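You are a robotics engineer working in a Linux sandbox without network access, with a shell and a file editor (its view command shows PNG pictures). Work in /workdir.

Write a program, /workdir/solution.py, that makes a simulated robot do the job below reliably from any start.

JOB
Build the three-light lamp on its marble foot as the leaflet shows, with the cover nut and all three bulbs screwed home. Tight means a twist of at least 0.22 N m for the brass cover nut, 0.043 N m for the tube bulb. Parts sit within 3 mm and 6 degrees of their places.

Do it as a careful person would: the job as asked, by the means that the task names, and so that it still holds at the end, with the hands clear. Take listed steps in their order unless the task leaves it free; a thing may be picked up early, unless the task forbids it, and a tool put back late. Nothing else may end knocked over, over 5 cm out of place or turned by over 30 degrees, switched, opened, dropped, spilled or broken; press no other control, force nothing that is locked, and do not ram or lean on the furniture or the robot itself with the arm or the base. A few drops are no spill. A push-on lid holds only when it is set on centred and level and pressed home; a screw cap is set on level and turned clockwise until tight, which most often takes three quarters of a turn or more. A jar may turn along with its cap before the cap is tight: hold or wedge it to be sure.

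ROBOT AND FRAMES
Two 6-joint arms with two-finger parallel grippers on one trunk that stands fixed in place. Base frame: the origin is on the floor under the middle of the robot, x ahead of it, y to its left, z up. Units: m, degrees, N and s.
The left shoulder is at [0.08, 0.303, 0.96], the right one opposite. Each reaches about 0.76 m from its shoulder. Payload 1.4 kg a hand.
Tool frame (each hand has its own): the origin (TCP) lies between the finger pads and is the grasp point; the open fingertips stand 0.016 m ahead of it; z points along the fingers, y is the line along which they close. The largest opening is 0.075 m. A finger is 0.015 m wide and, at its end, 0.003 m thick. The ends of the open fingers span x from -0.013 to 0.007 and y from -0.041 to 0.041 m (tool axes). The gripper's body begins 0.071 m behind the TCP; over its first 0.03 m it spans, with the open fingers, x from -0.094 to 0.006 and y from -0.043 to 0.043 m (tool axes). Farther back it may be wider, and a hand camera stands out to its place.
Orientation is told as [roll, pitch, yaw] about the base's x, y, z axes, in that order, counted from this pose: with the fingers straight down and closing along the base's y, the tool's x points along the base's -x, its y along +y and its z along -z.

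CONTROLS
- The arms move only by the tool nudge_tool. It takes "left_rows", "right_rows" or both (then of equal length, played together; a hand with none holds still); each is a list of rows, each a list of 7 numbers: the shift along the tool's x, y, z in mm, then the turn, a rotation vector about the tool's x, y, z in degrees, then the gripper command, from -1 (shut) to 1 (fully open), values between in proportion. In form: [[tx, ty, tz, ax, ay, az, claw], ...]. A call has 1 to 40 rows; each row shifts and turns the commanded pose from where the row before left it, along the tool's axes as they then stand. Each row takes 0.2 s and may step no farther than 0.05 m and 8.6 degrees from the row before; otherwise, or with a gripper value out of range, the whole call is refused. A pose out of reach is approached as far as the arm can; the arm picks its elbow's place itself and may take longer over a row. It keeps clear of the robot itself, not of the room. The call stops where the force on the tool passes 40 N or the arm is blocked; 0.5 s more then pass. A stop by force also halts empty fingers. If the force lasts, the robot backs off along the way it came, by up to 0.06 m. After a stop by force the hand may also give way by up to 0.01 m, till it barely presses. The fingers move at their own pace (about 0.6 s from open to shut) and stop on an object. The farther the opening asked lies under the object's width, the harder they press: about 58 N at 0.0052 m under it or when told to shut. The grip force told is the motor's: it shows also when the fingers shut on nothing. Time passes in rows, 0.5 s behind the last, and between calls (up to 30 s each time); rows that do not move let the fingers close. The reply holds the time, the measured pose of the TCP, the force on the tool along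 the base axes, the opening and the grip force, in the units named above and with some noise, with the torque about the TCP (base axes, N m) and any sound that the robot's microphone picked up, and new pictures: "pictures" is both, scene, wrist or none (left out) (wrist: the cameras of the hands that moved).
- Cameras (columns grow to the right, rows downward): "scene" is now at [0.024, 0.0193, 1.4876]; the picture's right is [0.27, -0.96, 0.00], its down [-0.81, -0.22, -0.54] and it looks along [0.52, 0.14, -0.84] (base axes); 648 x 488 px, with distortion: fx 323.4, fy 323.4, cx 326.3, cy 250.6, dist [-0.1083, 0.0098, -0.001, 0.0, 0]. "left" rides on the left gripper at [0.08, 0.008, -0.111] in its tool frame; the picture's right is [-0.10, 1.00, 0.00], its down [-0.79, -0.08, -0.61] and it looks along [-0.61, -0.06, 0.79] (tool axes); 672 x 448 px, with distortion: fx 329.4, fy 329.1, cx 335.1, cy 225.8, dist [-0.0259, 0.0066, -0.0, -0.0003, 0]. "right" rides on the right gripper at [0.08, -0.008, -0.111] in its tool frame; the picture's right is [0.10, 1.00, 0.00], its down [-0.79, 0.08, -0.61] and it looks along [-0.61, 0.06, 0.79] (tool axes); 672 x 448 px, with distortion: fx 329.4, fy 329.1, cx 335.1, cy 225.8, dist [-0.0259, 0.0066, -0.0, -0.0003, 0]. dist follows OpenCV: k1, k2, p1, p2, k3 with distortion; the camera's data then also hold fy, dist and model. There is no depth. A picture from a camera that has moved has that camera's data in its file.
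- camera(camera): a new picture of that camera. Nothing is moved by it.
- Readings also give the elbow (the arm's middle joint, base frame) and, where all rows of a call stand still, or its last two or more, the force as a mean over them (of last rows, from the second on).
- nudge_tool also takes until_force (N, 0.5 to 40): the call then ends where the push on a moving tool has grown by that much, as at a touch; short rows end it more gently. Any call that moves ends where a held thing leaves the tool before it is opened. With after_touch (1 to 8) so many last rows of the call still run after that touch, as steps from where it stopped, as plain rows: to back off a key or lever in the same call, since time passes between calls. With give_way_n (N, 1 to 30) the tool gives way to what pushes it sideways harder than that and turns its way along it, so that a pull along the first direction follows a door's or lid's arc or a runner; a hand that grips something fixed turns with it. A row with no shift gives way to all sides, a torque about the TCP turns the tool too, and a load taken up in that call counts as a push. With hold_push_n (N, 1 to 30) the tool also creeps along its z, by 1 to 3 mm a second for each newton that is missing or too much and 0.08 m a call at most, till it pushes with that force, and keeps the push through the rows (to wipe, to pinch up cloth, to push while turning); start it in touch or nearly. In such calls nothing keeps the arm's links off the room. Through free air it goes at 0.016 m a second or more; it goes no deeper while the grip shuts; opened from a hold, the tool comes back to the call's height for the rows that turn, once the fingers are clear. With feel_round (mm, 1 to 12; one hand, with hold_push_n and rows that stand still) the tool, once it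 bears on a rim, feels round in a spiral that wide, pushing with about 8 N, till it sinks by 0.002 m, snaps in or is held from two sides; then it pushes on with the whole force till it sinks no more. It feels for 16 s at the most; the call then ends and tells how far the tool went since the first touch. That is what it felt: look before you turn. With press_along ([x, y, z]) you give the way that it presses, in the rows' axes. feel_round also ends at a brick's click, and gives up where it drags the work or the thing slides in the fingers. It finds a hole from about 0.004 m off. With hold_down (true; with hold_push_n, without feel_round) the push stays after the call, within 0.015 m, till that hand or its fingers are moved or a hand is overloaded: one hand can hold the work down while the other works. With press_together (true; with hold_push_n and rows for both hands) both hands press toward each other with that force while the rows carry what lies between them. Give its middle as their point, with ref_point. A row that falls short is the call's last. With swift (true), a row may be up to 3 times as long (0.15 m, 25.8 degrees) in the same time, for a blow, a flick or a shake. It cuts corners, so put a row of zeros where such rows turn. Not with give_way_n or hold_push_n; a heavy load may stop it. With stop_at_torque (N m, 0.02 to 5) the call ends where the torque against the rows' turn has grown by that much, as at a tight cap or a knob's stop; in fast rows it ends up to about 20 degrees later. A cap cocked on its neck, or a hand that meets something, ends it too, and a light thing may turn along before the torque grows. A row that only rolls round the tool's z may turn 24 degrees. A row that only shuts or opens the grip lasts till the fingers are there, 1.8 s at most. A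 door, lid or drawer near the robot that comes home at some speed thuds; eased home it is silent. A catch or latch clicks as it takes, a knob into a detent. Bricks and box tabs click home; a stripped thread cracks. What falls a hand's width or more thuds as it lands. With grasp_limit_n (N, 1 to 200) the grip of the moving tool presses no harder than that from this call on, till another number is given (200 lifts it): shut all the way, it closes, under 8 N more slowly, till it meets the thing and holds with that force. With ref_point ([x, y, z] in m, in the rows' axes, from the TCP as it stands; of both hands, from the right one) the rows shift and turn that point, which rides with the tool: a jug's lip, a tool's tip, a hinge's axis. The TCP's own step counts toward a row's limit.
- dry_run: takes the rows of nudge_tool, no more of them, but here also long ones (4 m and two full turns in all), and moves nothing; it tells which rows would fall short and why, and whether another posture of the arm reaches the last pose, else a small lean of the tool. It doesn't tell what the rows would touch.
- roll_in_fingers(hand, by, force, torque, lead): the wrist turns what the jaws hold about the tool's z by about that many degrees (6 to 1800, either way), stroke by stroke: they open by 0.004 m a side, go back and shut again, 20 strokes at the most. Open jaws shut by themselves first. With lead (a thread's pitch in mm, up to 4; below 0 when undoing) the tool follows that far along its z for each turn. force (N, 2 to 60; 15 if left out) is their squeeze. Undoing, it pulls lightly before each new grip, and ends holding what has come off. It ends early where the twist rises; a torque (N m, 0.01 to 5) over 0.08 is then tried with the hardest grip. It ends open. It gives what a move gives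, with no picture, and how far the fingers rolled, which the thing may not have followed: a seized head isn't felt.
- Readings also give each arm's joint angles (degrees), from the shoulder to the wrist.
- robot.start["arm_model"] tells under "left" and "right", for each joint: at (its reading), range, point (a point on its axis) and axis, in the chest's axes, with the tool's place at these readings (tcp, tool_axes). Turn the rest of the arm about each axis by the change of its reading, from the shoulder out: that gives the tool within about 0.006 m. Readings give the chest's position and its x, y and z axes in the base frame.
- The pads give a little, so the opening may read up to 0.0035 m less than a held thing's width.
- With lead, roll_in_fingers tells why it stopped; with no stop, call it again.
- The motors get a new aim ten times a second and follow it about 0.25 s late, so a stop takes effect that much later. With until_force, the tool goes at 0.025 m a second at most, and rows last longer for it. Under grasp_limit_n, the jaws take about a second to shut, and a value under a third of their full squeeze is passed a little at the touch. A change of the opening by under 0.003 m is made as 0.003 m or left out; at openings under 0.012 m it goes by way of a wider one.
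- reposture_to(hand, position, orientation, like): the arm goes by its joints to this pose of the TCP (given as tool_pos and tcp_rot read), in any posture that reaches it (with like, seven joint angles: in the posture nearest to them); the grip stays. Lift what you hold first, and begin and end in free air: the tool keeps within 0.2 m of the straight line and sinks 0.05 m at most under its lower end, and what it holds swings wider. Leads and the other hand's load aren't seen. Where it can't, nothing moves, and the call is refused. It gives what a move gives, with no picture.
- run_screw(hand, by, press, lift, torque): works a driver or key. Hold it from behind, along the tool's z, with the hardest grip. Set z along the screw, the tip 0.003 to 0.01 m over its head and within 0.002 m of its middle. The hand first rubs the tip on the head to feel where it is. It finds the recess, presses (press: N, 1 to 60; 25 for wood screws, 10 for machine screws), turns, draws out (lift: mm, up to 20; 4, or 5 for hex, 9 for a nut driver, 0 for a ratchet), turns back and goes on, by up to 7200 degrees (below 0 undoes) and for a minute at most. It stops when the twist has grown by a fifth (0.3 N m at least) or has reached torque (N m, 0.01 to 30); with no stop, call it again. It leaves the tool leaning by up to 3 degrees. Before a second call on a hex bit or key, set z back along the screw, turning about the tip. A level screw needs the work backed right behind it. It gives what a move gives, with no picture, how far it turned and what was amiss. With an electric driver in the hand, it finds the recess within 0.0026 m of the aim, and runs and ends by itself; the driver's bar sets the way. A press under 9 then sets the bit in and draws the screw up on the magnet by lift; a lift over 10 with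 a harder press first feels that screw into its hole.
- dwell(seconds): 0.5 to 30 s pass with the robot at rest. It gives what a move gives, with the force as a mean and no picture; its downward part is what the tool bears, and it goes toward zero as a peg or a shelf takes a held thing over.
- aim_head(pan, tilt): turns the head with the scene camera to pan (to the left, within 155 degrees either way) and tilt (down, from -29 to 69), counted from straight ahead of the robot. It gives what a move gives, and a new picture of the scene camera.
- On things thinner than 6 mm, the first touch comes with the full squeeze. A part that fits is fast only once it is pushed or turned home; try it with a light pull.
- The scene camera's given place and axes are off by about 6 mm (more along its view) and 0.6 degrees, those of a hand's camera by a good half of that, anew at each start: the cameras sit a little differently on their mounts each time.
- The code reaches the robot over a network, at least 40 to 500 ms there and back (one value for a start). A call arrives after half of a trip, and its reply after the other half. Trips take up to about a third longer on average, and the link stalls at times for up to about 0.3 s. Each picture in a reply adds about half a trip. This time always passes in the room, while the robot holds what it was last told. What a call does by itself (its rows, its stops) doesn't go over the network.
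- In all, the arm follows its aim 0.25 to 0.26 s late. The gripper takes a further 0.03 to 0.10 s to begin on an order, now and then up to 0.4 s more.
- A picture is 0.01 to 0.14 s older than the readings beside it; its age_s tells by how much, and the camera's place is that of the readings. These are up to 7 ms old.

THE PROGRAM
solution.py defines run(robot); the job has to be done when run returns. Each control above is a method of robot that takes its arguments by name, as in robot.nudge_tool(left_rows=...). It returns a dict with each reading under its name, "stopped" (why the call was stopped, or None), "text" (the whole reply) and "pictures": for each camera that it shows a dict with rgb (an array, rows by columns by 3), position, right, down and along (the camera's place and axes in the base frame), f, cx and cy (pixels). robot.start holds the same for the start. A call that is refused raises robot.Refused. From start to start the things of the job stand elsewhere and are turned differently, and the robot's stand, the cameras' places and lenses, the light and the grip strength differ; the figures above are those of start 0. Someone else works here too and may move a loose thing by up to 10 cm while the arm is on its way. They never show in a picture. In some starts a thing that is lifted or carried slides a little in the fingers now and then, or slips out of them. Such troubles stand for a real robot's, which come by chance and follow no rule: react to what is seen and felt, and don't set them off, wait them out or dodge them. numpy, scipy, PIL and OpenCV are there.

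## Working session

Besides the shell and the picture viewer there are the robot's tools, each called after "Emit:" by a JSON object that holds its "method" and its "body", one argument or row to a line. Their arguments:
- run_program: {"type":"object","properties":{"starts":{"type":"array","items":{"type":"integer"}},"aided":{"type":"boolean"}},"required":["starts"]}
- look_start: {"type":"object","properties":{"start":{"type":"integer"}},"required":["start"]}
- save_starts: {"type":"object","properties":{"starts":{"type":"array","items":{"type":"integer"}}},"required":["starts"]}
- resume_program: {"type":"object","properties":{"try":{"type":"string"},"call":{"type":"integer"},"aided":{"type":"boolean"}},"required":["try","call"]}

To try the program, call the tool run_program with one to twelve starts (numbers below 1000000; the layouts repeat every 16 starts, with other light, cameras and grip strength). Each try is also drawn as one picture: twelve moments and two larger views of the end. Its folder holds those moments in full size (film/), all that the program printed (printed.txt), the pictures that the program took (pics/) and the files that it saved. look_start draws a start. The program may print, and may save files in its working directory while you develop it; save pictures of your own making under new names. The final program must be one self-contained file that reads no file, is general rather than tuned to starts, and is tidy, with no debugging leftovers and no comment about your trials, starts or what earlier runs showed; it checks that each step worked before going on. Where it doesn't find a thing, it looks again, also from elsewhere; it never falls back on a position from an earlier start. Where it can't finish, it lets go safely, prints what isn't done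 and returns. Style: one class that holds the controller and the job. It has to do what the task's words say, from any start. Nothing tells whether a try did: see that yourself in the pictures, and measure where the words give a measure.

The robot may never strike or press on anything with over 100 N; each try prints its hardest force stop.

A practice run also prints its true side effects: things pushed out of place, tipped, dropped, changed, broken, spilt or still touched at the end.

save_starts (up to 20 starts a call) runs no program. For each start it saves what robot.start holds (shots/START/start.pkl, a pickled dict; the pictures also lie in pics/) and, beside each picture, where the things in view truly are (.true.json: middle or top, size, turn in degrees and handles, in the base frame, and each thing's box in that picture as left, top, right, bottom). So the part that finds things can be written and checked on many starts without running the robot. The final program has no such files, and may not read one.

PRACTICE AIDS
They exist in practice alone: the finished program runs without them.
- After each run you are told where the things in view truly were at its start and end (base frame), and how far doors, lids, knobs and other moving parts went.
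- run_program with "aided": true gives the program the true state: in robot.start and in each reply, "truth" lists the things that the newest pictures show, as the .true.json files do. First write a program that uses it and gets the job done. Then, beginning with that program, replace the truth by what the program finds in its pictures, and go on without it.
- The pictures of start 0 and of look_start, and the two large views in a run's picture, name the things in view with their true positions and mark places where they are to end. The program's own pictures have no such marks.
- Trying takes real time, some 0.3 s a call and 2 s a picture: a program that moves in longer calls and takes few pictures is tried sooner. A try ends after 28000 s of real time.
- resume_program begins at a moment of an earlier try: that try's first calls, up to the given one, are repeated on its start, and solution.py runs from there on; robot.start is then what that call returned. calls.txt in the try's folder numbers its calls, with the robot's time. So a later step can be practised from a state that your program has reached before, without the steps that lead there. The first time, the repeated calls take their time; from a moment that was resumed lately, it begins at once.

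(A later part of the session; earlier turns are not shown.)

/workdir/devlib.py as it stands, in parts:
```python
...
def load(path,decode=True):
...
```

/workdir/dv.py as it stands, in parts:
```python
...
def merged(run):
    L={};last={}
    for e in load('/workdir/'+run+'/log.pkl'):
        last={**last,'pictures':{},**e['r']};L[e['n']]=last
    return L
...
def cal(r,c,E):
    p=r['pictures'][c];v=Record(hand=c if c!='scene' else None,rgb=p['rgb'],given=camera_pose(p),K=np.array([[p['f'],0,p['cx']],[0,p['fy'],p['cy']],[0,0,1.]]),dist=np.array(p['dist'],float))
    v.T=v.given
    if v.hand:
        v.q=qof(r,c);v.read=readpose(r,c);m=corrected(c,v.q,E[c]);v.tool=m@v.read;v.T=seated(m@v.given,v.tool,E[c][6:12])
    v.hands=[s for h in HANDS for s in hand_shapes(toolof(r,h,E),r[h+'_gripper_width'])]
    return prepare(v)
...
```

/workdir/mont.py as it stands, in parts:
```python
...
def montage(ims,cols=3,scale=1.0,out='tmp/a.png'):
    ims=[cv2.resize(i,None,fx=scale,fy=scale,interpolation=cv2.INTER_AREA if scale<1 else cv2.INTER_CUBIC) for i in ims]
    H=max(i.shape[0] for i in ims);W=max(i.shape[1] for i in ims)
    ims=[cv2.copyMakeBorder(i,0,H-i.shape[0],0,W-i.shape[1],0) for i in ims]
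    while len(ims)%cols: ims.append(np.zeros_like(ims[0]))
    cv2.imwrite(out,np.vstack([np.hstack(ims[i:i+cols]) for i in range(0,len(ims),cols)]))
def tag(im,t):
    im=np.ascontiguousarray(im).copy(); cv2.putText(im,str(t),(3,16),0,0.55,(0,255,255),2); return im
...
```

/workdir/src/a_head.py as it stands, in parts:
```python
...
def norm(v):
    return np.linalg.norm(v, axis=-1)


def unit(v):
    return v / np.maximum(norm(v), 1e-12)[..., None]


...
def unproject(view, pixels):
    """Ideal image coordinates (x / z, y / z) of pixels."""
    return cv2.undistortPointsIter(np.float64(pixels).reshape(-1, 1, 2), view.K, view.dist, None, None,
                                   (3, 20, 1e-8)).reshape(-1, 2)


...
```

```bash
cd /workdir && cat src/b3_find.py src/c_ctl.py src/d_look.py dv.py devlib.py
```

```text
# ---------------------------------------------------------------- finding things on the table

TABLE = 0.74
CELL = 5 * MM
MAP = np.stack(np.meshgrid(np.arange(0.12, 0.76, CELL), np.arange(-0.58, 0.92, CELL), indexing="ij"), -1)
COUNTS = {"foot": 1, "block": 1, "column": 1, "hub": 1, "nut": 1, "arm": 3, "cup": 3, "sleeve": 3, "shade": 3,
          "bulb": 3}
SYMMETRY = {"hub": 120 * DEG, "arm": 360 * DEG, "block": 180 * DEG}
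LYING = pose((0, 0, 0), (0, np.pi / 2, 0))


def resting(kind, attitude, raised=0.0):
    """The pose of a thing that rests in this attitude with its middle over the origin."""
    corners = carry(attitude, SHAPES[kind].corners)
    middle = carry(attitude, SHAPES[kind].middle)
    return shifted(attitude, (-middle[0], -middle[1], TABLE + raised - corners[:, 2].min()))


def usual_rests(kind):
    if kind == "bulb":
        return [resting(kind, LYING), resting(kind, LYING, 23 * MM)]
    return [resting(kind, np.eye(4))]


def hues(view):
    r, g, b = np.moveaxis(np.log(cv2.GaussianBlur(view.rgb, (0, 0), 1.2).astype(np.float32) + 10), -1, 0)
    return np.dstack([r - g, b - g, g])


def table_hue(views):
    """The commonest colour where the table must be."""
    cells = MAP[36:80:2, 76:220:2].reshape(-1, 2)
    found = []
    for view in views:
        pixels, depth = project(view, np.c_[cells, np.full(len(cells), TABLE)])
        found.append(sample(hues(view), pixels)[in_picture(view, pixels, depth) & (sample(view.open, pixels) > 0)])
    found = np.vstack(found)
    counts, us, vs = np.histogram2d(found[:, 0], found[:, 1], np.arange(-0.4, 0.4, 0.01))
    i, j = np.unravel_index(ndimage.gaussian_filter(counts, 1).argmax(), counts.shape)
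    return np.median(found[norm(found[:, :2] - (us[i] + 0.005, vs[j] + 0.005)) < 0.03], 0)


def paint_odds(view, bare):
    """For each pixel, how well it suits each paint. `bare` is the table's colour in this camera."""
    u, v, light = np.moveaxis(hues(view) - np.float32(bare), -1, 0)

    def over(value, soft):
        return np.clip(0.5 + value / (2 * soft), 0, 1)

    pale = over(u - 0.032, 0.012) * over(0.2 - u, 0.03)
    return np.dstack([over(-v - 0.9 * u - 0.1 - 0.1 * over(0.3 - light, 0.2), 0.06) * over(u - 0.03, 0.02),
                      over(u + v - 0.25, 0.1) * over(u - 0.2, 0.06),
                      over(v - u - 0.35, 0.12),
                      pale * over(v + 0.25, 0.05) * over(light + 0.55, 0.25),
                      np.maximum(pale * over(v - 0.01, 0.02) * over(-0.15 - light, 0.2), over(-1.6 - light, 0.25)),
                      over(u - 0.13, 0.03) * over(v + 0.9 * u + 0.1, 0.06) * over(0.25 - u - v, 0.06),
                      over(0.034 - abs(u), 0.012) * over(0.09 - abs(v), 0.03) * over(light + 1.8, 0.2)])


def votes(views, bare, layers):
    """For each cell over the table, layer by layer, the mean of what the views show there, and their weight."""
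    points = np.float32(np.concatenate(np.broadcast_arrays(MAP[None], np.array(layers)[:, None, None, None]), -1)[..., :3])
    total, weight = np.zeros(points.shape[:3] + (7,), np.float32), np.zeros(points.shape[:3], np.float32)
    for view in views:
        pixels, depth = project(view, points[0])
        near = (norm(points[0] - view.T[:3, 3]) < 0.6) & (depth > 0) & (np.abs(pixels - (336, 224)) < 480).all(-1)
        if near.any():
            pixels, depth = project(view, points[:, near])
            share = in_picture(view, pixels, depth) * sample(view.open, pixels) / norm(points[:, near] - view.T[:3, 3]) ** 3
            odds = paint_odds(view, bare[view.hand])
            total[:, near] += np.concatenate([sample(odds[..., :4].copy(), pixels), sample(odds[..., 4:].copy(), pixels)],
                                             -1) * share[..., None]
            weight[:, near] += share
    return total / (weight[..., None] + 2), weight


def footprint(shape, T):
    return set(map(tuple, np.round((carry(T, shape.spots)[:, :2] - MAP[0, 0]) / CELL).astype(int)))


def colour_guesses(volume, kind, rest, most):
    """The poses at which a thing best suits the colours seen, and stands out from what is round it."""
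    shape = SHAPES[kind]
    shown = shape.areas * (shape.paints != STEEL)
    picks = np.searchsorted(np.cumsum(shown), (np.arange(40) + 0.5) / 40 * shown.sum())
    depth = np.resize([0.2, 0.8, 0.5], 40)[:, None]
    probes = depth * shape.facets[picks, :2].mean(1) + (1 - depth) * shape.facets[picks, 2:].mean(1)
    skin, shell = cKDTree(shape.spots), probes + 11 * MM * shape.normals[picks]
    outside = skin.query(shell)[0] > 8 * MM
    turn = SYMMETRY.get(kind, 0) if lean_of(rest) < 0.1 or lean_of(rest) > 3 else 2 * np.pi
    yaws = np.arange(0, turn + 1e-6 * (turn == 0), 10 * DEG) if kind != "hub" or turn > 3 else np.zeros(1)
    padded = np.pad(volume, ((0, 0), (0, 0), (24, 24), (24, 24)))

    def mean(points, paints):
        cells = np.round((points - (0, 0, TABLE + CELL / 2)) / CELL).astype(int)
        found = [padded[paint, min(max(k, 0), volume.shape[1] - 1), 24 + i:, 24 + j:][:MAP.shape[0], :MAP.shape[1]]
                 for (i, j, k), paint in zip(cells, paints) if k >= -1]
        return sum(found) / len(found)

    poses = pose(turn=np.outer(yaws, UP)) @ rest
    merit = np.array([mean(carry(T, probes - 2 * MM * shape.normals[picks]), shape.paints[picks])
                      - mean(carry(T, shell[outside]), shape.paints[picks][outside]) for T in poses])
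    peaks = np.argwhere((merit == ndimage.maximum_filter(merit, (9, 5, 5), mode="wrap")) & (merit > 0.08))
    peaks = sorted(map(tuple, peaks), key=lambda peak: -merit[peak])[:most]
    return [(shifted(poses[k], (*MAP[i, j], 0)), merit[k, i, j]) for k, i, j in peaks]


def best_views(views, shape, T, count, others=()):
    near = sorted(views, key=lambda view: norm(view.T[:3, 3] - T[:3, 3]))[:3 * count]
    return sorted(near, key=lambda view: -outline(view, shape, T, others, 40).weights.sum())[:count]


def on_table(kind, T, shift, lift=1.5 * MM, turn=5 * DEG):
    """The ways a thing may be off that rests on something level."""
    round_ = kind not in SYMMETRY and abs(T[2, 2]) > 0.99
    return freedom(carry(T, SHAPES[kind].middle), np.diag([shift, shift, lift]), [] if round_ else [turn * UP])


def locate(views, kind, T, shift, others=(), any_yaw=False):
    """Fits a thing that rests near T."""
    yaws = np.arange(0, 120, 15) * DEG if any_yaw and kind == "hub" else [0]
    starts = [turned(T, yaw * UP, T[:3, 3]) for yaw in yaws]
    return max((search(views, SHAPES[kind], S, on_table(kind, S, shift), others, tries=3 if len(yaws) == 1 else 1)
                for S in starts), key=lambda found: found.share)


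def find_things(views, bare, wanted, known=(), rests=usual_rests):
    """Finds up to the wanted number of each kind, away from the known things, given as (shape, pose)."""
    volume = np.moveaxis(votes(views, bare, TABLE + CELL * (np.arange(16) + 0.5))[0], -1, 0).copy()
    taken = [footprint(*thing) for thing in known]
    guesses = []
    for kind, count in wanted.items():
        for rest in rests(kind):
            for T, merit in colour_guesses(volume, kind, rest, 3 * count + 3):
                found = locate(best_views(views, SHAPES[kind], T, 3, known), kind, T, 3 * MM, known, True)
                guesses.append(Record(kind=kind, T=found.T, share=found.share, colour=merit,
                                      merit=(found.share + 0.5 * merit) * min(1, found.length / 150)))
    things = []
    for guess in sorted(guesses, key=lambda g: -g.merit):
        cells = footprint(SHAPES[guess.kind], guess.T)
        clash = any(len(cells & other) > 0.25 * min(len(cells), len(other)) for other in taken)
        if (guess.merit > 0.55 and sum(t.kind == guess.kind for t in things) < wanted[guess.kind]
                and (not clash or carry(guess.T, SHAPES[guess.kind].corners)[:, 2].min() > TABLE + 15 * MM)
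                and all(t.kind != guess.kind or norm(t.T[:3, 3] - guess.T[:3, 3]) > 0.025 for t in things)):
            things.append(guess)
            taken += [cells] * (guess.kind != "block")
    return things, guesses


# x, y, z in m; heading and tilt in degrees
SURVEY = {
    "left": [(.25, .50, .97, 35, 5), (.33, .60, .97, 10, 15), (.36, .55, .97, -60, 10), (.24, .36, .94, -10, 20),
             (.38, .36, .96, 55, 10), (.38, .32, .95, -50, 35), (.25, .28, 1.0, -85, 0), (.26, .14, .94, -20, 20),
             (.40, .12, .97, -25, 40), (.36, .06, .96, -100, 15), (.28, .10, .98, 30, 0)],
    "right": [(.26, -.08, .97, 10, 10), (.38, -.04, .96, 80, 20), (.40, -.12, .96, 20, 40), (.36, -.14, .97, -45, 0),
              (.24, -.20, .93, 40, 20), (.26, -.28, 1.0, 85, 0), (.38, -.30, .95, 50, 35), (.24, -.33, .94, 0, 15),
              (.36, -.42, .96, 70, 10), (.30, -.48, .97, 25, 25), (.27, -.42, .98, -10, -5)]}


def station(x, y, z, heading, tilt):
    return tool_pose(np.array([x, y, z]), heading * DEG, tilt * DEG)


def eased(count):
    """Shares of a way that starts and ends gently."""
    share = np.arange(1, count + 1) / count
    return share - 0.4 * np.sin(2 * np.pi * share) / (2 * np.pi)


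class LampBuilder:
    """The controller and the job."""

    def __init__(self, robot):
        self.robot, self.reply = robot, robot.start
        self.errors = {hand: np.zeros(len(MOUNT_DOUBT)) for hand in HANDS}
        self.level = np.eye(4)
        self.aim = {hand: self.read_pose(hand) for hand in HANDS}
        self.claw = {hand: 1.0 for hand in HANDS}

    # ------------------------------------------------------------ readings and moves

    def read_pose(self, hand):
        T = pose(self.reply[f"{hand}_tool_pos"])
        T[:3, :3] = Rotation.from_euler("xyz", self.reply[f"{hand}_tcp_rot"], degrees=True).as_matrix()
        return T @ FINGERS_DOWN

    def joints(self, hand):
        return np.delete(self.reply[f"{hand}_joint angles"], 2) * DEG

    def width(self, hand):
        return self.reply[f"{hand}_gripper_width"]

    def force(self, hand):
        return np.array(self.reply.get(f"{hand}_mean force", self.reply[f"{hand}_force"]))

    def correction(self, hand, q):
        return self.level @ corrected(hand, q, self.errors[hand])

    def tool(self, hand):
        """Where the tool truly is."""
        return self.correction(hand, self.joints(hand)) @ self.read_pose(hand)

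    def goal(self, hand):
        """Where the tool is truly being pulled to."""
        return self.correction(hand, inverse(hand, self.aim[hand])[0]) @ self.aim[hand]

    def in_motor_terms(self, hand, T):
        q = inverse(hand, inv(self.level) @ T)[0]
        return inv(self.correction(hand, q - joint_error(hand, q, self.errors[hand]))) @ T

    def play(self, moves, pictures="none", **options):
        """Takes each hand through its poses, one a row. Tells whether they were let through all of them."""
        rows = {hand: [] for hand in moves}
        for hand, poses in moves.items():
            for T in poses:
                target = self.in_motor_terms(hand, T)
                step = inv(self.aim[hand]) @ target
                shift, turn = step[:3, 3] / MM, turn_between(np.eye(4), step)
                count = int(max(norm(shift) / 48, norm(turn) / (8.4 * DEG))) + 1
                rows[hand] += [np.r_[shift @ pose(turn=turn * k / count)[:3, :3] / count, turn / DEG / count,
                                     self.claw[hand]].tolist() for k in range(count)]
                self.aim[hand] = target
        total = max(map(len, rows.values()))
        for hand in rows:
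            rows[hand] += [[0.0] * 6 + [self.claw[hand]]] * (total - len(rows[hand]))
        for first in range(0, total, 40):
            self.reply = self.robot.nudge_tool(**{f"{hand}_rows": rows[hand][first:first + 40] for hand in rows},
                                               pictures=pictures if first + 40 >= total else "none", **options)
            if self.reply["stopped"] or any("out of reach" in key for key in self.reply):
                self.aim.update({hand: self.read_pose(hand) for hand in rows})
                return False
        return True

    def line(self, start, end, step):
        """Poses along a straight move."""
        shift, turn = end[:3, 3] - start[:3, 3], turn_between(start, end)
        count = int(np.ceil(1.4 * max(norm(shift) / step, norm(turn) / (8 * DEG), 0.1)))
        return [shifted(turned(start, s * turn, start[:3, 3]), s * shift) for s in eased(count)]

    def swing(self, hand, start, end):
        """Poses along a move in which all joints turn evenly."""
        a, b = inverse(hand, start)[0], inverse(hand, end)[0]
        way = forward(hand, np.linspace(a, b, 9))[0]
        count = 1.4 * 8 * max(max(norm(B[:3, 3] - A[:3, 3]) / 0.045, norm(turn_between(A, B)) / (8 * DEG))
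                              for A, B in zip(way, way[1:]))
        return list(forward(hand, a + eased(int(count) + 1)[:, None] * (b - a))[0])

    def glide(self, hand, *stations, step=0.03, rest=0, **options):
        """Straight moves from station to station."""
        poses = [self.goal(hand)]
        for T in stations:
            poses += self.line(poses[-1], T, step)
        return self.play({hand: poses[1:] + poses[-1:] * rest}, **options)

    def grip(self, hand, opening, newtons=200, **options):
        self.claw[hand] = float(np.clip(opening / 0.0375 - 1, -1, 1))
        self.play({hand: [self.goal(hand)] * 4}, grasp_limit_n=newtons, **options)
        return self.width(hand)

    # ------------------------------------------------------------ looking

    def view(self, hand, reply=None):
        picture = (reply or self.reply)["pictures"][hand]
        view = Record(hand=hand, rgb=picture["rgb"], given=camera_pose(picture), dist=np.array(picture["dist"], float),
                      K=np.array([[picture["f"], 0, picture["cx"]], [0, picture["fy"], picture["cy"]], [0, 0, 1]]),
                      q=self.joints(hand), read=self.read_pose(hand), tool=self.tool(hand))
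        view.T = seated(view.tool @ inv(view.read) @ view.given, view.tool, self.errors[hand][6:12])
        view.hands = [shape for h in HANDS for shape in hand_shapes(self.tool(h), self.width(h))]
        view.open = 1 - painted(view, view.hands)
        return prepare(view)

    def look_round(self):
        """Takes both cameras over the table."""
        views = []
        for stations in zip(*SURVEY.values()):
            ways = {hand: self.swing(hand, self.goal(hand), station(*s)) for hand, s in zip(SURVEY, stations)}
            self.play({hand: way + way[-1:] * 2 for hand, way in ways.items()}, pictures="wrist")
            views += [self.view(hand) for hand in HANDS]
        return views
"""offline helpers"""
import sys,pickle,time,glob
for f in sorted(glob.glob('/workdir/src/[ab]*.py')): exec(compile(open(f).read(),f,'exec'))
from devlib import load,rpy2R
from mont import montage,tag
np.set_printoptions(precision=2,suppress=True,linewidth=170)
def merged(run):
    L={};last={}
    for e in load('/workdir/'+run+'/log.pkl'):
        last={**last,'pictures':{},**e['r']};L[e['n']]=last
    return L
def readpose(r,h):
    T=pose(r[h+'_tool_pos']);T[:3,:3]=rpy2R(r[h+'_tcp_rot']);return T
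def qof(r,h): return np.radians(np.array(r[h+'_joint angles'])[[0,1,3,4,5,6]])
def toolof(r,h,E): return corrected(h,qof(r,h),E[h])@readpose(r,h)
def cal(r,c,E):
    p=r['pictures'][c];v=Record(hand=c if c!='scene' else None,rgb=p['rgb'],given=camera_pose(p),K=np.array([[p['f'],0,p['cx']],[0,p['fy'],p['cy']],[0,0,1.]]),dist=np.array(p['dist'],float))
    v.T=v.given
    if v.hand:
        v.q=qof(r,c);v.read=readpose(r,c);m=corrected(c,v.q,E[c]);v.tool=m@v.read;v.T=seated(m@v.given,v.tool,E[c][6:12])
    v.hands=[s for h in HANDS for s in hand_shapes(toolof(r,h,E),r[h+'_gripper_width'])]
    return prepare(v)
def draw(v,things,size=400,t='',others=(),pad=1.25,about=None):
    """crop round the first thing with outlines"""
    sh,T=things[0][:2];px=project(v,carry(T,sh.corners))[0] if about is None else project(v,about)[0]
    lo,hi=np.maximum(px.min(0),0),np.minimum(px.max(0),v.rgb.shape[1::-1]);c=(lo+hi)/2;w=max((hi-lo).max()*pad,30);s=size/w*(-1 if v.hand else 1)
    A=np.c_[np.eye(2)*s,size/2-s*c];im=cv2.warpAffine(v.rgb[:,:,::-1].copy(),A,(size,size),flags=cv2.INTER_CUBIC);im=(255*(im/255.)**.65).astype(np.uint8)
    for k,(sh,T) in enumerate(things):
        l=outline(v,sh,T,[x for j,x in enumerate(things) if j!=k]+list(others))
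        if len(l.points):
            for p in project(v,carry(T,l.points))[0]@A[:,:2].T+A[:,2]: cv2.circle(im,(int(p[0]*16),int(p[1]*16)),16,[(0,255,0),(255,0,255),(0,255,255),(255,255,0)][k%4],-1,cv2.LINE_AA,4)
    return tag(im,t)
KIND={'foot':'foot','column':'column','hub':'hub','lamp arm':'arm','nut':'nut','cup':'cup','sleeve':'sleeve','shade':'shade','bulb':'bulb'}
def truths(tr):
    out=[]
    for t in tr:
        k=[v for n,v in KIND.items() if n in t['name']]
        if not k: continue
        k=k[0];T=upright(*t['centre'][:2],t['foot_top_z'][0],t['yaw']*DEG)
        if k=='arm': T=T@pose((.035,0,0))
        if k=='hub': T=T@upright(0,0,0,30*DEG)
        out.append((k,T,t))
    return out
exec(compile(''.join(open(f).read() for f in sorted(glob.glob('/workdir/src/[c-y]*.py'))),'cls','exec'))
class Replay:
    class Refused(Exception): pass
    def __init__(s,run): s.L=load('/workdir/'+run+'/log.pkl');s.start=s.L[0]['r'];s._n=0
    def __getattr__(s,name):
        def g(**kw):
            s._n+=1;return s.L[s._n]['r']
        return g
def shot_truth(s):
    import json;out={}
    for f in glob.glob(f'/workdir/shots/{s}/pics/*.true.json'):
        J=json.load(open(f));J=J if isinstance(J,list) else J[[k for k in J if isinstance(J[k],list)][0]]
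        for t in J: out[(t['name'],tuple(t['centre']))]=t
    return truths(list(out.values()))
SURV={0:'runs/009_start0',**{s:f'runs/010_start{s}' for s in (2,6,7,11,14)}}
def surveyed(s,run=None):
    import os
    run=run or SURV[s];b=LampBuilder(Replay(run));V=b.look_round();f=f'/workdir/{run}/ba.pkl'
    if not os.path.exists(f):
        t=time.time();E,D,X=bundle_adjust(V);pickle.dump((E,D,X,[(v.T,v.tool) for v in V]),open(f,'wb'));sc=np.r_[[1/DEG]*6,[1000]*3,[1/DEG]*3,1]
        print(s,len(X),round(time.time()-t,1))
        for h in HANDS: print(' ',h[0],E[h]*sc,'\n   ',D[h]*sc)
    E,D,X,P=pickle.load(open(f,'rb'));b=LampBuilder(Replay(run));b.errors=E;V=b.look_round()
    for v,(T,tool) in zip(V,P): v.T=T
    return b,V,X
import numpy as np, cv2, pickle, time
from scipy.spatial.transform import Rotation as Rot
R0=np.diag([-1.,1,-1])
def rpy2R(r): return Rot.from_euler('xyz',r,degrees=True).as_matrix()@R0
def R2rpy(R): return Rot.from_matrix(R@R0).as_euler('xyz',degrees=True)
class Rec:
    """wraps robot, logs all calls"""
    def __init__(s,robot,name='log.pkl'):
        s._r=robot; s.start=robot.start; s.Refused=robot.Refused; s._f=open(name,'wb'); s._n=0; s._put('start',{},robot.start)
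    def _put(s,name,kw,r):
        r2=dict(r)
        if 'pictures' in r2 and r2['pictures']:
            r2['pictures']={c:{k:(v if k!='rgb' else cv2.imencode('.png',v)[1]) for k,v in p.items()} for c,p in r['pictures'].items()}
        pickle.dump(dict(n=s._n,name=name,kw=kw,r=r2,wall=time.time()),s._f); s._f.flush()
    def __getattr__(s,name):
        f=getattr(s._r,name)
        def g(**kw):
            r=f(**kw); s._n+=1; s._put(name,kw,r); return r
        return g
def load(path,decode=True):
    out=[]
    with open(path,'rb') as f:
        while True:
            try: e=pickle.load(f)
            except Exception: break
            if decode and isinstance(e,dict) and 'r' in e:
                for p in (e['r'].get('pictures') or {}).values(): p['rgb']=cv2.imdecode(p['rgb'],1)
            out.append(e)
    return out
class Dev:
    def __init__(s,robot):
        s.robot=Rec(robot); s.last=robot.start; s.claw={'left':1,'right':1}
        s.cmd={h:s.pose(h) for h in ('left','right')}; s.out=open('dev.txt','w')
    def say(s,*a): print(*a,file=s.out,flush=True)
    def pose(s,h): return np.array(s.last[h+'_tool_pos']),rpy2R(s.last[h+'_tcp_rot'])
    def rows(s,h,p,R,frm,step=0.03,astep=7):
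        p0,Ra=frm
        rv=Rot.from_matrix(Ra.T@R).as_rotvec()
        n=int(max(1,np.ceil(np.linalg.norm(p-p0)/step),np.ceil(np.degrees(np.linalg.norm(rv))/astep)))
        rows=[];Rc=Ra
        for i in range(n):
            rows.append([float(v) for v in (*(Rc.T@(p-p0)/n*1000),*np.degrees(rv/n),s.claw[h])])
            Rc=Rc@Rot.from_rotvec(rv/n).as_matrix()
        return rows
    def move(s,h,p,rpy,frm='meas',**kw):
        p=np.array(p,float);R=rpy2R(rpy) if np.size(rpy)==3 else rpy
        rows=s.rows(h,p,R,s.pose(h) if frm=='meas' else s.cmd[h])
        s.last=s.robot.nudge_tool(**{h+'_rows':rows},**kw); s.cmd[h]=(p,R)
        q,Q=s.pose(h)
        s.say(s.robot._n,h,'t',s.last['clock'],'want',np.round(p,4),np.round(R2rpy(R),1),'err mm',np.round((q-p)*1000,1),'rot',np.round(np.degrees(Rot.from_matrix(Q@R.T).as_rotvec()),1),'F',s.last[h+'_force'],s.last['stopped'])
        return s.last
    def raw(s,h,rows,**kw):
        p0,Ra=s.pose(h)
        s.last=s.robot.nudge_tool(**{h+'_rows':rows},**kw)
        q,Q=s.pose(h)
        s.say(s.robot._n,h,'t',s.last['clock'],'raw',np.round(np.sum(rows,0)[:6],2),'moved',np.round(Ra.T@(q-p0)*1000,1),np.round(np.degrees(Rot.from_matrix(Ra.T@Q).as_rotvec()),1),'pos',q,'F',s.last[h+'_force'],'w',s.last[h+'_gripper_width'],s.last[h+'_grasp_force'],s.last['stopped'])
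        return s.last
```

```bash
cd /workdir && cat dims.py tmp/d1.py mont.py zoom.py solution.py && ls runs/005_start0 runs/009_start0 start0 start0/pics pics
```

```text
from dv import *
def refine(build,P,obs,fixed=(),iters=10,sd=2.0,name=''):
    """obs: list of [view,T,free,others]"""
    P=dict(P);P0=dict(P);keys=[k for k in P if k not in fixed]
    for it in range(iters):
        S=build(**P);D=[(build(**{**P,k:P[k]+.02}).corners-S.corners)/.02 for k in keys]
        e=S.edges;dS=np.array([d[e[:,0]]*(1-S.share[:,None])+d[e[:,1]]*S.share[:,None] for d in D])
        H=np.eye(len(keys))/sd**2;g=-np.array([P[k]-P0[k] for k in keys])/sd**2;fs=[]
        reach=max(1.0,3*.8**it)
        for o in obs:
            v,T,free,oth=o[:4]
            f=search([v],S,T,free,oth) if it in(0,3) else fit([v],S,T,free,oth,o[4].amounts,reach=max(reach,1.5))
            o[4:]=[f];fs.append(f)
            if f.share<.3: continue
            l=outline(v,S,f.T,oth,600);pts=carry(f.T,l.points);r=(l.normals[:,None]@pixel_rates(v.T,v.K[0,0],pts))[:,0]
            Jn=np.c_[r,np.cross(pts,r)]@free.T;Jp=np.einsum('kni,ni->nk',dS[:,l.spots]@f.T[:3,:3].T,r)
            m,c=edge_misses(v,l,f.T,reach);w=.5*l.weights*c/(1+(1.6*m/reach)**2)**2
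            A=np.linalg.inv(np.eye(len(free))+Jn.T@(w[:,None]*Jn));B=Jp.T@(w[:,None]*Jn)
            H+=Jp.T@(w[:,None]*Jp)-B@A@B.T;g+=Jp.T@(w*m)-B@A@(Jn.T@(w*m)-f.amounts)
        d=np.linalg.solve(H,g)
        for k,x in zip(keys,np.clip(d*1.3,-1,1)): P[k]+=x
    s=np.sqrt(np.linalg.inv(H).diagonal())
    print(name,len(obs),'share',np.round(np.percentile([f.share for f in fs],[10,50,90]),2),' '.join(f'{k}={P[k]:.2f}'+('?' if s[i]>.25 else '') for i,k in enumerate(keys)))
    return P,build(**P)
def hub(rim,floor,top,slot,flare,boss,pin,pin_top,boss_top,bore,pr,ch):
    def sector(half):
        angle = np.linspace(np.arcsin(half / rim), 120 * DEG - np.arcsin(half / rim), 9)
        return np.vstack([(half / np.sqrt(3), half), rim * np.c_[np.cos(angle), np.sin(angle)]])
    third = [stack(BRASS, [sector(slot), sector(slot), sector(flare)], [floor, top - ch, top]),
             lathe(STEEL, [pr, floor, pr, pin_top - 2.5, 1.3, pin_top, 0, pin_top], 12, (pin, 0, 0))]
    third[0] = third[0][0][1:], BRASS
    plate = lathe(BRASS, [0, 0, rim, 0, rim, floor + 0.01, boss, floor, boss, boss_top, bore, boss_top, bore, 0], 36)
    return Shape(plate, *[spun(loft, k * 120 * DEG) for loft in third for k in range(3)])
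def arm(base,seat,tube,inner,outer,half,high,eye,neck,rise,low,bore,hole,top):
    x = np.linspace(outer, 1 - base, 11)
    z = low + rise * np.sin(np.linspace(0, np.pi, 11)) ** 1.5
    slope = np.arctan(np.gradient(z, x))[:, None]
    c, s = neck * np.cos(np.arange(12) * 30 * DEG), neck * np.sin(np.arange(12) * 30 * DEG)
    bow = np.stack(np.broadcast_arrays(x[:, None] - s * np.sin(slope), c, z[:, None] + s * np.cos(slope)), -1)
    return Shape(lathe(BLACK, [0, 0, base, 0, base, seat, tube, seat]),
                 lathe(BRASS, [tube+.05, seat, tube, seat + 0.01, tube, top-1.5, tube - 1.2, top,bore, top, bore, 60]),
                 stack(BLACK, [oblong(inner, outer, -half, half)] * 2, [0, high]), (bow, BLACK),
                 lathe(BLACK, [hole, high, hole, high + 0.1, 0, high + 0.1], 12, (eye, 0, 0)))
B={
'foot':(lambda R,h1,r2,h2,rod,tip,hs,H:Shape(lathe(WHITE,[0,0,R,0,R,h1,r2,h2,0,h2],48),lathe(BRASS,[rod,h2,rod,hs,tip,hs+.5,tip,H,0,H],16),spacing=3),dict(R=68,h1=13,r2=63,h2=18,rod=3.75,tip=3.3,hs=108,H=118),['H']),
'column':(lambda a,az,b,bz,c,d,e,f,g,gz,h,hz,bore,H:Shape(lathe(RED,[0,0,a,0,a,az,b,bz,c,17,d,25,e,30,f,38,g,gz,h,hz,h,H,bore,H,bore,40])),dict(a=24,az=4,b=15,bz=10,c=20,d=23,e=22,f=18,g=12,gz=46,h=20,hz=53,bore=4,H=58),['H']),
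'hub':(hub,dict(rim=28.5,floor=6,top=18,slot=7.4,flare=9.3,boss=9,pin=20,pin_top=21.5,boss_top=20.5,bore=4,pr=2.5,ch=2.5),[]),
'arm':(arm,dict(base=14.5,seat=24,tube=10,inner=-84.5,outer=-63,half=7,high=13,eye=-76,neck=5,rise=12.5,low=6.5,bore=7.7,hole=3,top=80),['top']),
'nut':(lambda R,h1,s,h2,b,bz,H:Shape(lathe(BRASS,[0,0,R,0,R,h1,s,h2,s,bz-7]+[x for a in np.array([-12,10,30,50,70,90])*DEG for x in (b*np.cos(a),bz+(H-bz)*np.sin(a))])),dict(R=27,h1=2,s=11.8,h2=8,b=13.5,bz=28.5,H=42),['R']),
'cup':(lambda hole,a,R,H,i,j,fl:Shape(lathe(BRASS,[hole,0,a,0,R,H,i,H,j,fl,hole,fl,hole,0,12,0])),dict(hole=10.7,a=23,R=25.5,H=11,i=22.5,j=20.5,fl=3),['R']),
'sleeve':(lambda r,f1,f2,R,r2,c,r3,bore,H:Shape(lathe(WHITE,[0,0,r,0,r,f1,R,f1,R,f2,r2,f2,r2,c,r3,H,bore,H,bore,20])),dict(r=14,f1=37,f2=40.5,R=19,r2=14,c=48.5,r3=13,bore=10.5,H=50),['H']),
'shade':(lambda R,r,o,i,H,h:Shape(lathe(BLUE,[R-1.5,0,R,0,r,h,i+1,h],40),lathe(WHITE,[o,h-1,o,H,i,H,i,60],40),spacing=3),dict(R=47.5,r=28.5,o=27,i=24,H=70,h=69),['H']),
'bulb':(lambda t,tz,c,cz,s,R,z1,z2,r3,z3,r4,z4:Shape(lathe(STEEL,[0,0,t,0,c,tz,c,cz,0,cz],24),lathe(WHITE,[0,cz,s,cz,R,z1,R,z2,r3,z3,r4,z4,0,z4+.3],24)),dict(t=4.5,tz=3,c=7,cz=15,s=9,R=12,z1=22,z2=45,r3=9.5,z3=52,r4=4.5,z4=56),[]),
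}
if __name__=='__main__':
    E=pickle.load(open('runs/006_start0/cal.pkl','rb'))[0];OFF=(-.010,.002,-.002)
    M=merged('runs/005_start0');L=merged('runs/008_start0');TT=truths(L[1]['truth'])
    V={n:cal(r,c,E) for n,r in M.items() for c in r['pictures'] if c!='scene' and n>0}
    ims=[]
    for kind in sys.argv[1:]:
        obs=[]
        for k,T,t in TT:
            if k!=kind: continue
            T=shifted(T,OFF);oth=[(SHAPES[a],shifted(b,OFF)) for a,b,c in TT if c is not t]
            for n,v in V.items():
                if outline(v,SHAPES[k],T,oth).weights.sum()>200 and norm(v.T[:3,3]-T[:3,3])<.3+.1*(k=='foot'): obs.append([v,T,freedom(T[:3,3],np.eye(3)*2.5*MM,np.diag([.2,.2,2])*DEG),oth])
        for n,c,k in ((8,'left','column'),(10,'left','column'),(34,'left','arm'),(36,'left','arm'),(38,'left','arm'),(65,'right','sleeve'),(67,'right','sleeve'),(78,'right','cup'),(80,'right','cup'),(91,'right','shade'),(93,'right','shade')):
            if k==kind:
                T=shifted(max([T for a,T,t in truths(L[n]['truth']) if a==k],key=lambda T:T[2,3]),(-.007,0,-.003));obs.append([cal(L[n],c,E),T,freedom(T[:3,3],np.eye(3)*2.5*MM,np.eye(3)*1.5*DEG),[]])
        P,S=refine(*B[kind][:2],obs,B[kind][2],name=kind)
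        obs.sort(key=lambda o:-o[4].length)
        ims+=[draw(o[0],[(S,o[4].T)],380,f'{kind} {o[4].share:.2f}',o[3]) for o in obs[:5]]
    montage(ims,5)
import sys;sys.path.insert(0,'/workdir')
from dv import *
ims=[]
for s in map(int,sys.argv[1:]):
    b,V,X=surveyed(s);G=pickle.load(open(SURV[s]+'/gauge.pkl','rb'));TT=shot_truth(s);t=time.time()
    bare={h:table_hue([v for v in V if v.hand==h]) for h in HANDS}
    things,gs=find_things(V,bare,COUNTS);print(s,'t',round(time.time()-t,1),len(things),bare)
    pickle.dump((things,bare),open(SURV[s]+'/things.pkl','wb'))
    for k in COUNTS:
        o=''
        for g in sorted([g for g in gs if g.kind==k],key=lambda g:-g.merit)[:COUNTS[k]+2]:
            d=[norm((G@T)[:2,3]-g.T[:2,3]) for a,T,_ in TT if a==k];o+=f" {'*' if any(g is t for t in things) else ' '}{g.share:.2f}/{g.colour:.2f}"+(f'({min(d)*1000:.0f})' if d and k!='bulb' else f'{np.round(carry(g.T,SHAPES[k].middle),2)}')
        print('  ',k.ljust(6),o)
    for g in things:
        if g.kind in('bulb','block'): v=best_views(V,SHAPES[g.kind],g.T,1)[0];ims.append(draw(v,[(SHAPES[g.kind],g.T)],240,f'{s} {g.share:.2f}'))
montage(ims,8)
import sys,cv2,numpy as np
from devlib import load
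def montage(ims,cols=3,scale=1.0,out='tmp/a.png'):
    ims=[cv2.resize(i,None,fx=scale,fy=scale,interpolation=cv2.INTER_AREA if scale<1 else cv2.INTER_CUBIC) for i in ims]
    H=max(i.shape[0] for i in ims);W=max(i.shape[1] for i in ims)
    ims=[cv2.copyMakeBorder(i,0,H-i.shape[0],0,W-i.shape[1],0) for i in ims]
    while len(ims)%cols: ims.append(np.zeros_like(ims[0]))
    cv2.imwrite(out,np.vstack([np.hstack(ims[i:i+cols]) for i in range(0,len(ims),cols)]))
def tag(im,t):
    im=np.ascontiguousarray(im).copy(); cv2.putText(im,str(t),(3,16),0,0.55,(0,255,255),2); return im
if __name__=='__main__':
    L=load(sys.argv[1]+'/log.pkl'); a,b=int(sys.argv[2]),int(sys.argv[3]); cols=int(sys.argv[4]); sc=float(sys.argv[5])
    crop=[int(v) for v in sys.argv[6].split(',')] if len(sys.argv)>6 else None
    ims=[]
    for e in L:
        if a<=e['n']<=b:
            for c,p in (e['r'].get('pictures') or {}).items():
                im=p['rgb'][:,:,::-1]
                if crop and c!='scene': im=im[crop[1]:crop[3],crop[0]:crop[2]]
                elif crop: continue
                ims.append(tag(im if c=='scene' else im[::-1,::-1],f"{e['n']}{c[0]}"))
    montage(ims,cols,sc)
import sys,cv2,numpy as np
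from devlib import load
from mont import montage,tag
def crop(L,n,c,x,y,w,s,gam=.65):
    e=[e for e in L if e['n']==n][0];P=e['r']['pictures'];p=P[[k for k in P if k[0]==c][0]];im=p['rgb'][:,:,::-1]
    if c!='s': im=im[::-1,::-1]
    im=cv2.copyMakeBorder(im,w,w,w,w,0)[y+w-w//2:y+w+w//2,x+w-w//2:x+w+w//2]
    im=cv2.resize(im,(s,s),interpolation=cv2.INTER_CUBIC)
    return tag((255*(im/255.)**gam).astype(np.uint8),f'{n}{c}')
if __name__=='__main__':
    L=load(sys.argv[1]+'/log.pkl');ims=[]
    for a in sys.argv[4:]:
        n,c,x,y,w=a.split(',');ims.append(crop(L,int(n),c,int(x),int(y),int(w),int(sys.argv[3])))
    montage(ims,int(sys.argv[2]))
import sys, pickle, glob
sys.path.insert(0,'/workdir')
for f in sorted(glob.glob('/workdir/src/*.py')): exec(compile(open(f).read(),f,'exec'))
from devlib import Rec
def run(robot):
    robot=Rec(robot); b=LampBuilder(robot); log=[]
    def note(tag): log.append((robot._n,tag,{h:(b.aim[h],b.read_pose(h),b.joints(h),b.force(h)) for h in HANDS}))
    for k in range(11):
        ok=b.play({h:(w:=b.swing(h,b.goal(h),station(*SURVEY[h][k])))+w[-1:]*2 for h in HANDS},pictures='wrist');note('survey')
        if not ok: print(k,b.reply['stopped'],[(k,v) for k,v in b.reply.items() if 'reach' in k])
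pics:

runs/005_start0:
calls.txt
dev.txt
film
film.png
log.pkl
pics
printed.txt
solution.py

runs/009_start0:
aim.pkl
ba.pkl
calls.txt
film
film.png
gauge.pkl
log.pkl
pics
printed.txt
solution.py
things.pkl

start0:
pics

start0/pics:
000_left.json
000_left.png
000_right.json
000_right.png
000_scene.json
000_scene.png
```

View /workdir/start0/pics/000_scene.png

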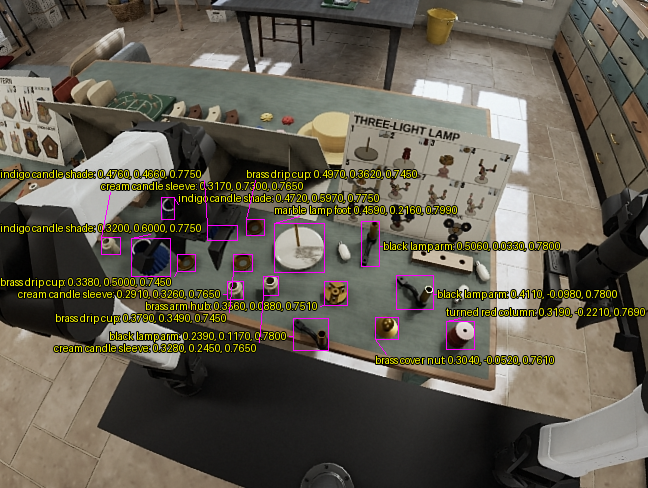

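```bash
cd /workdir && python - <<'E'
from dv import *
M=merged('runs/005_start0')
ims=[tag(M[n]['pictures'][c]['rgb'][::-1,::-1,::-1],f'{n}{c}') for n in (5,15,17,21,22,23) for c in M[n]['pictures'] if c!='scene']
montage(ims,3,1.0)
E
```

```text
(no output)
```

View /workdir/tmp/a.png

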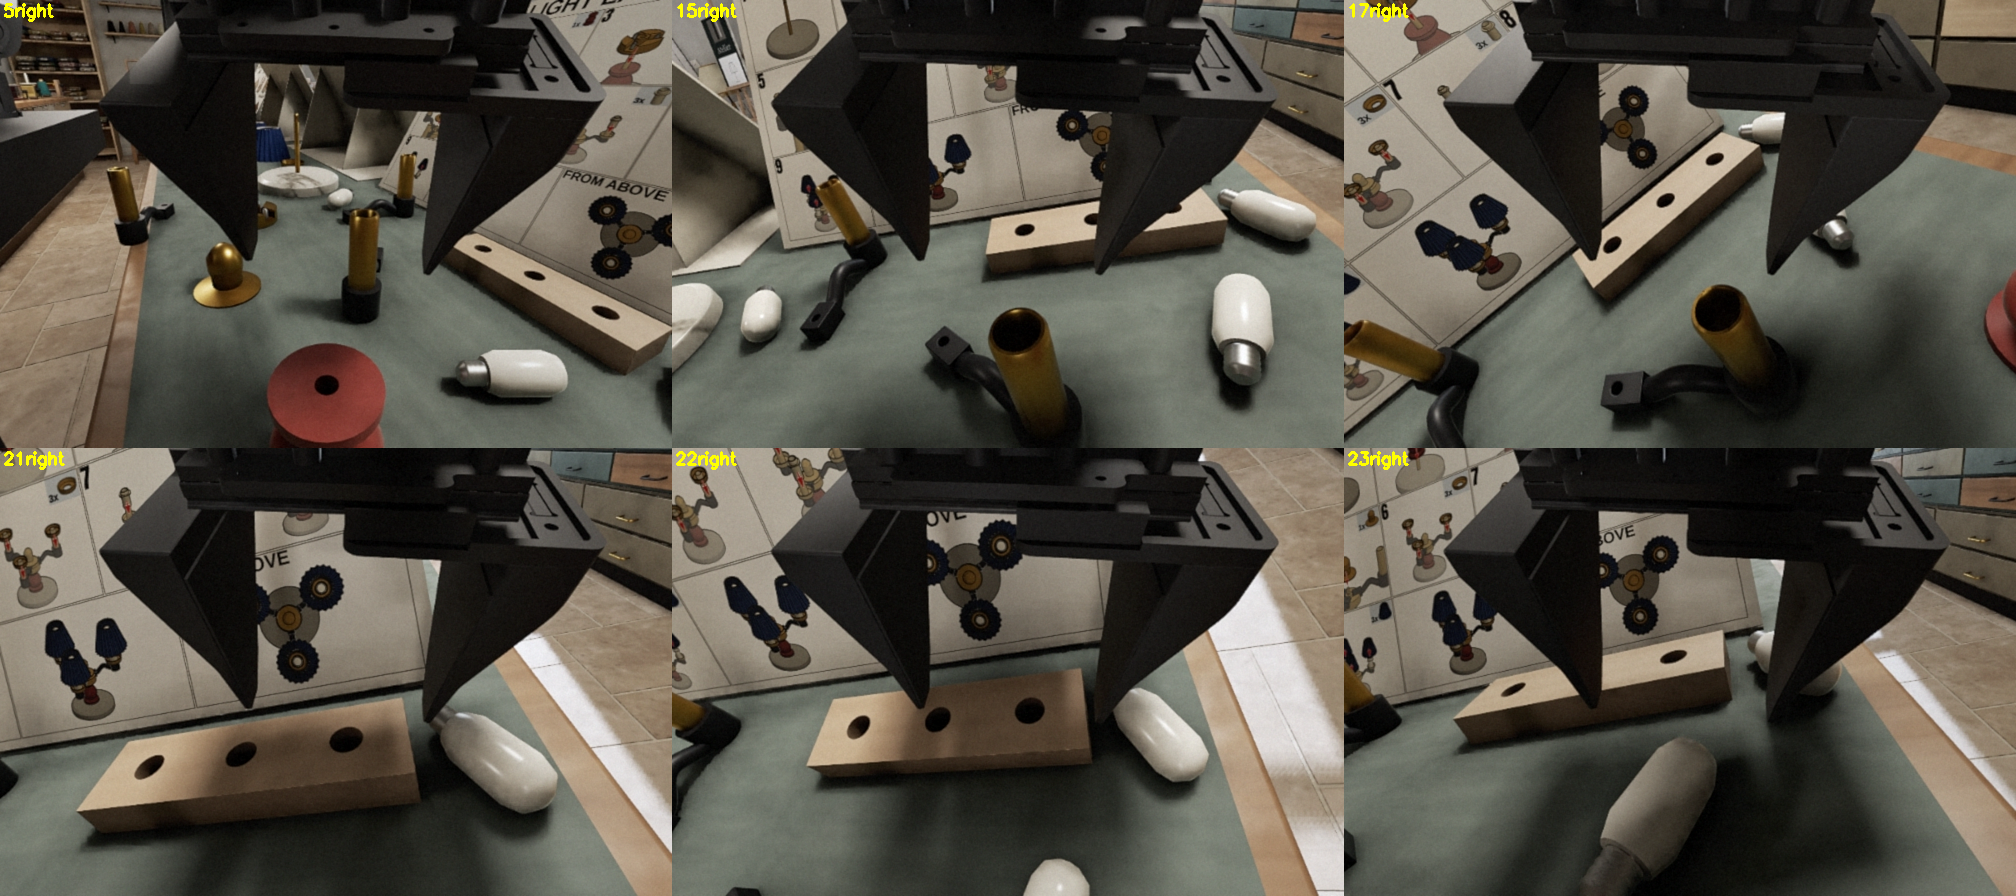

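```bash
cd /workdir && python zoom.py runs/005_start0 3 640 5,r,510,372,140 15,r,570,330,150 21,r,495,310,170 15,r,595,215,130 22,r,490,285,130 15,r,90,315,90 && cat > tmp/e1.py <<'E'
import sys;sys.path.insert(0,'/workdir')
from dv import *
E=pickle.load(open('runs/006_start0/cal.pkl','rb'))[0]
M=merged('runs/005_start0')
V={n:cal(r,c,E) for n,r in M.items() for c in r['pictures'] if c!='scene' and n>0}
def ray(n,x,y):
    v=V[n];p=np.r_[unproject(v,[[671-x,447-y]])[0],1];return v.T[:3,3],unit(v.T[:3,:3]@p)
def tri(*a):
    A=0;b=0
    for n,x,y in a:
        o,d=ray(n,x,y);P=np.eye(3)-np.outer(d,d);A=A+P;b=b+P@o
    X=np.linalg.solve(A,b);return X,[round(1000*norm(np.cross(X-ray(*k)[0],ray(*k)[1])),1) for k in a]
np.set_printoptions(precision=4)
for name,a in dict(h1=[(21,149,318),(22,187,279),(15,352,230),(17,268,245),(23,169,241),(5,484,248)],h2=[(21,241,306),(22,266,271),(17,322,200),(5,535,275)],h3=[(21,346,291),(22,357,262),(17,371,159),(23,329,208),(5,606,313)],
  c_nl=[(21,78,362),(22,135,318),(15,313,254),(23,109,269)],c_nr=[(21,413,322),(22,418,302),(23,380,221),(15,553,220)],c_fl=[(21,128,293),(22,161,250),(15,319,216),(23,145,229)],c_fr=[(21,402,249),(22,408,221),(23,378,182)],b_nl=[(21,98,383),(22,152,329),(15,318,275)],b_nr=[(21,418,354),(22,419,315),(23,387,250)]).items(): print(name,*tri(*a))
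E
python tmp/e1.py
```

```text
h1 [ 0.5138 -0.1115  0.7525] [np.float64(1.9), np.float64(0.8), np.float64(0.5), np.float64(1.0), np.float64(1.9), np.float64(1.6)]
h2 [ 0.5127 -0.1634  0.7533] [np.float64(1.2), np.float64(1.6), np.float64(1.0), np.float64(0.9)]
h3 [ 0.5133 -0.2156  0.7523] [np.float64(1.7), np.float64(0.6), np.float64(0.8), np.float64(2.2), np.float64(1.1)]
c_nl [ 0.4918 -0.084   0.7528] [np.float64(1.5), np.float64(0.3), np.float64(0.4), np.float64(1.4)]
c_nr [ 0.4918 -0.2434  0.7509] [np.float64(2.5), np.float64(0.9), np.float64(1.9), np.float64(0.4)]
c_fl [ 0.5347 -0.0847  0.7547] [np.float64(1.4), np.float64(2.0), np.float64(1.3), np.float64(1.4)]
c_fr [ 0.5368 -0.2435  0.7506] [np.float64(1.7), np.float64(0.5), np.float64(1.9)]
b_nl [ 0.4899 -0.0821  0.7354] [np.float64(0.8), np.float64(0.9), np.float64(1.2)]
b_nr [ 0.491  -0.2429  0.7329] [np.float64(2.3), np.float64(0.1), np.float64(2.3)]
```

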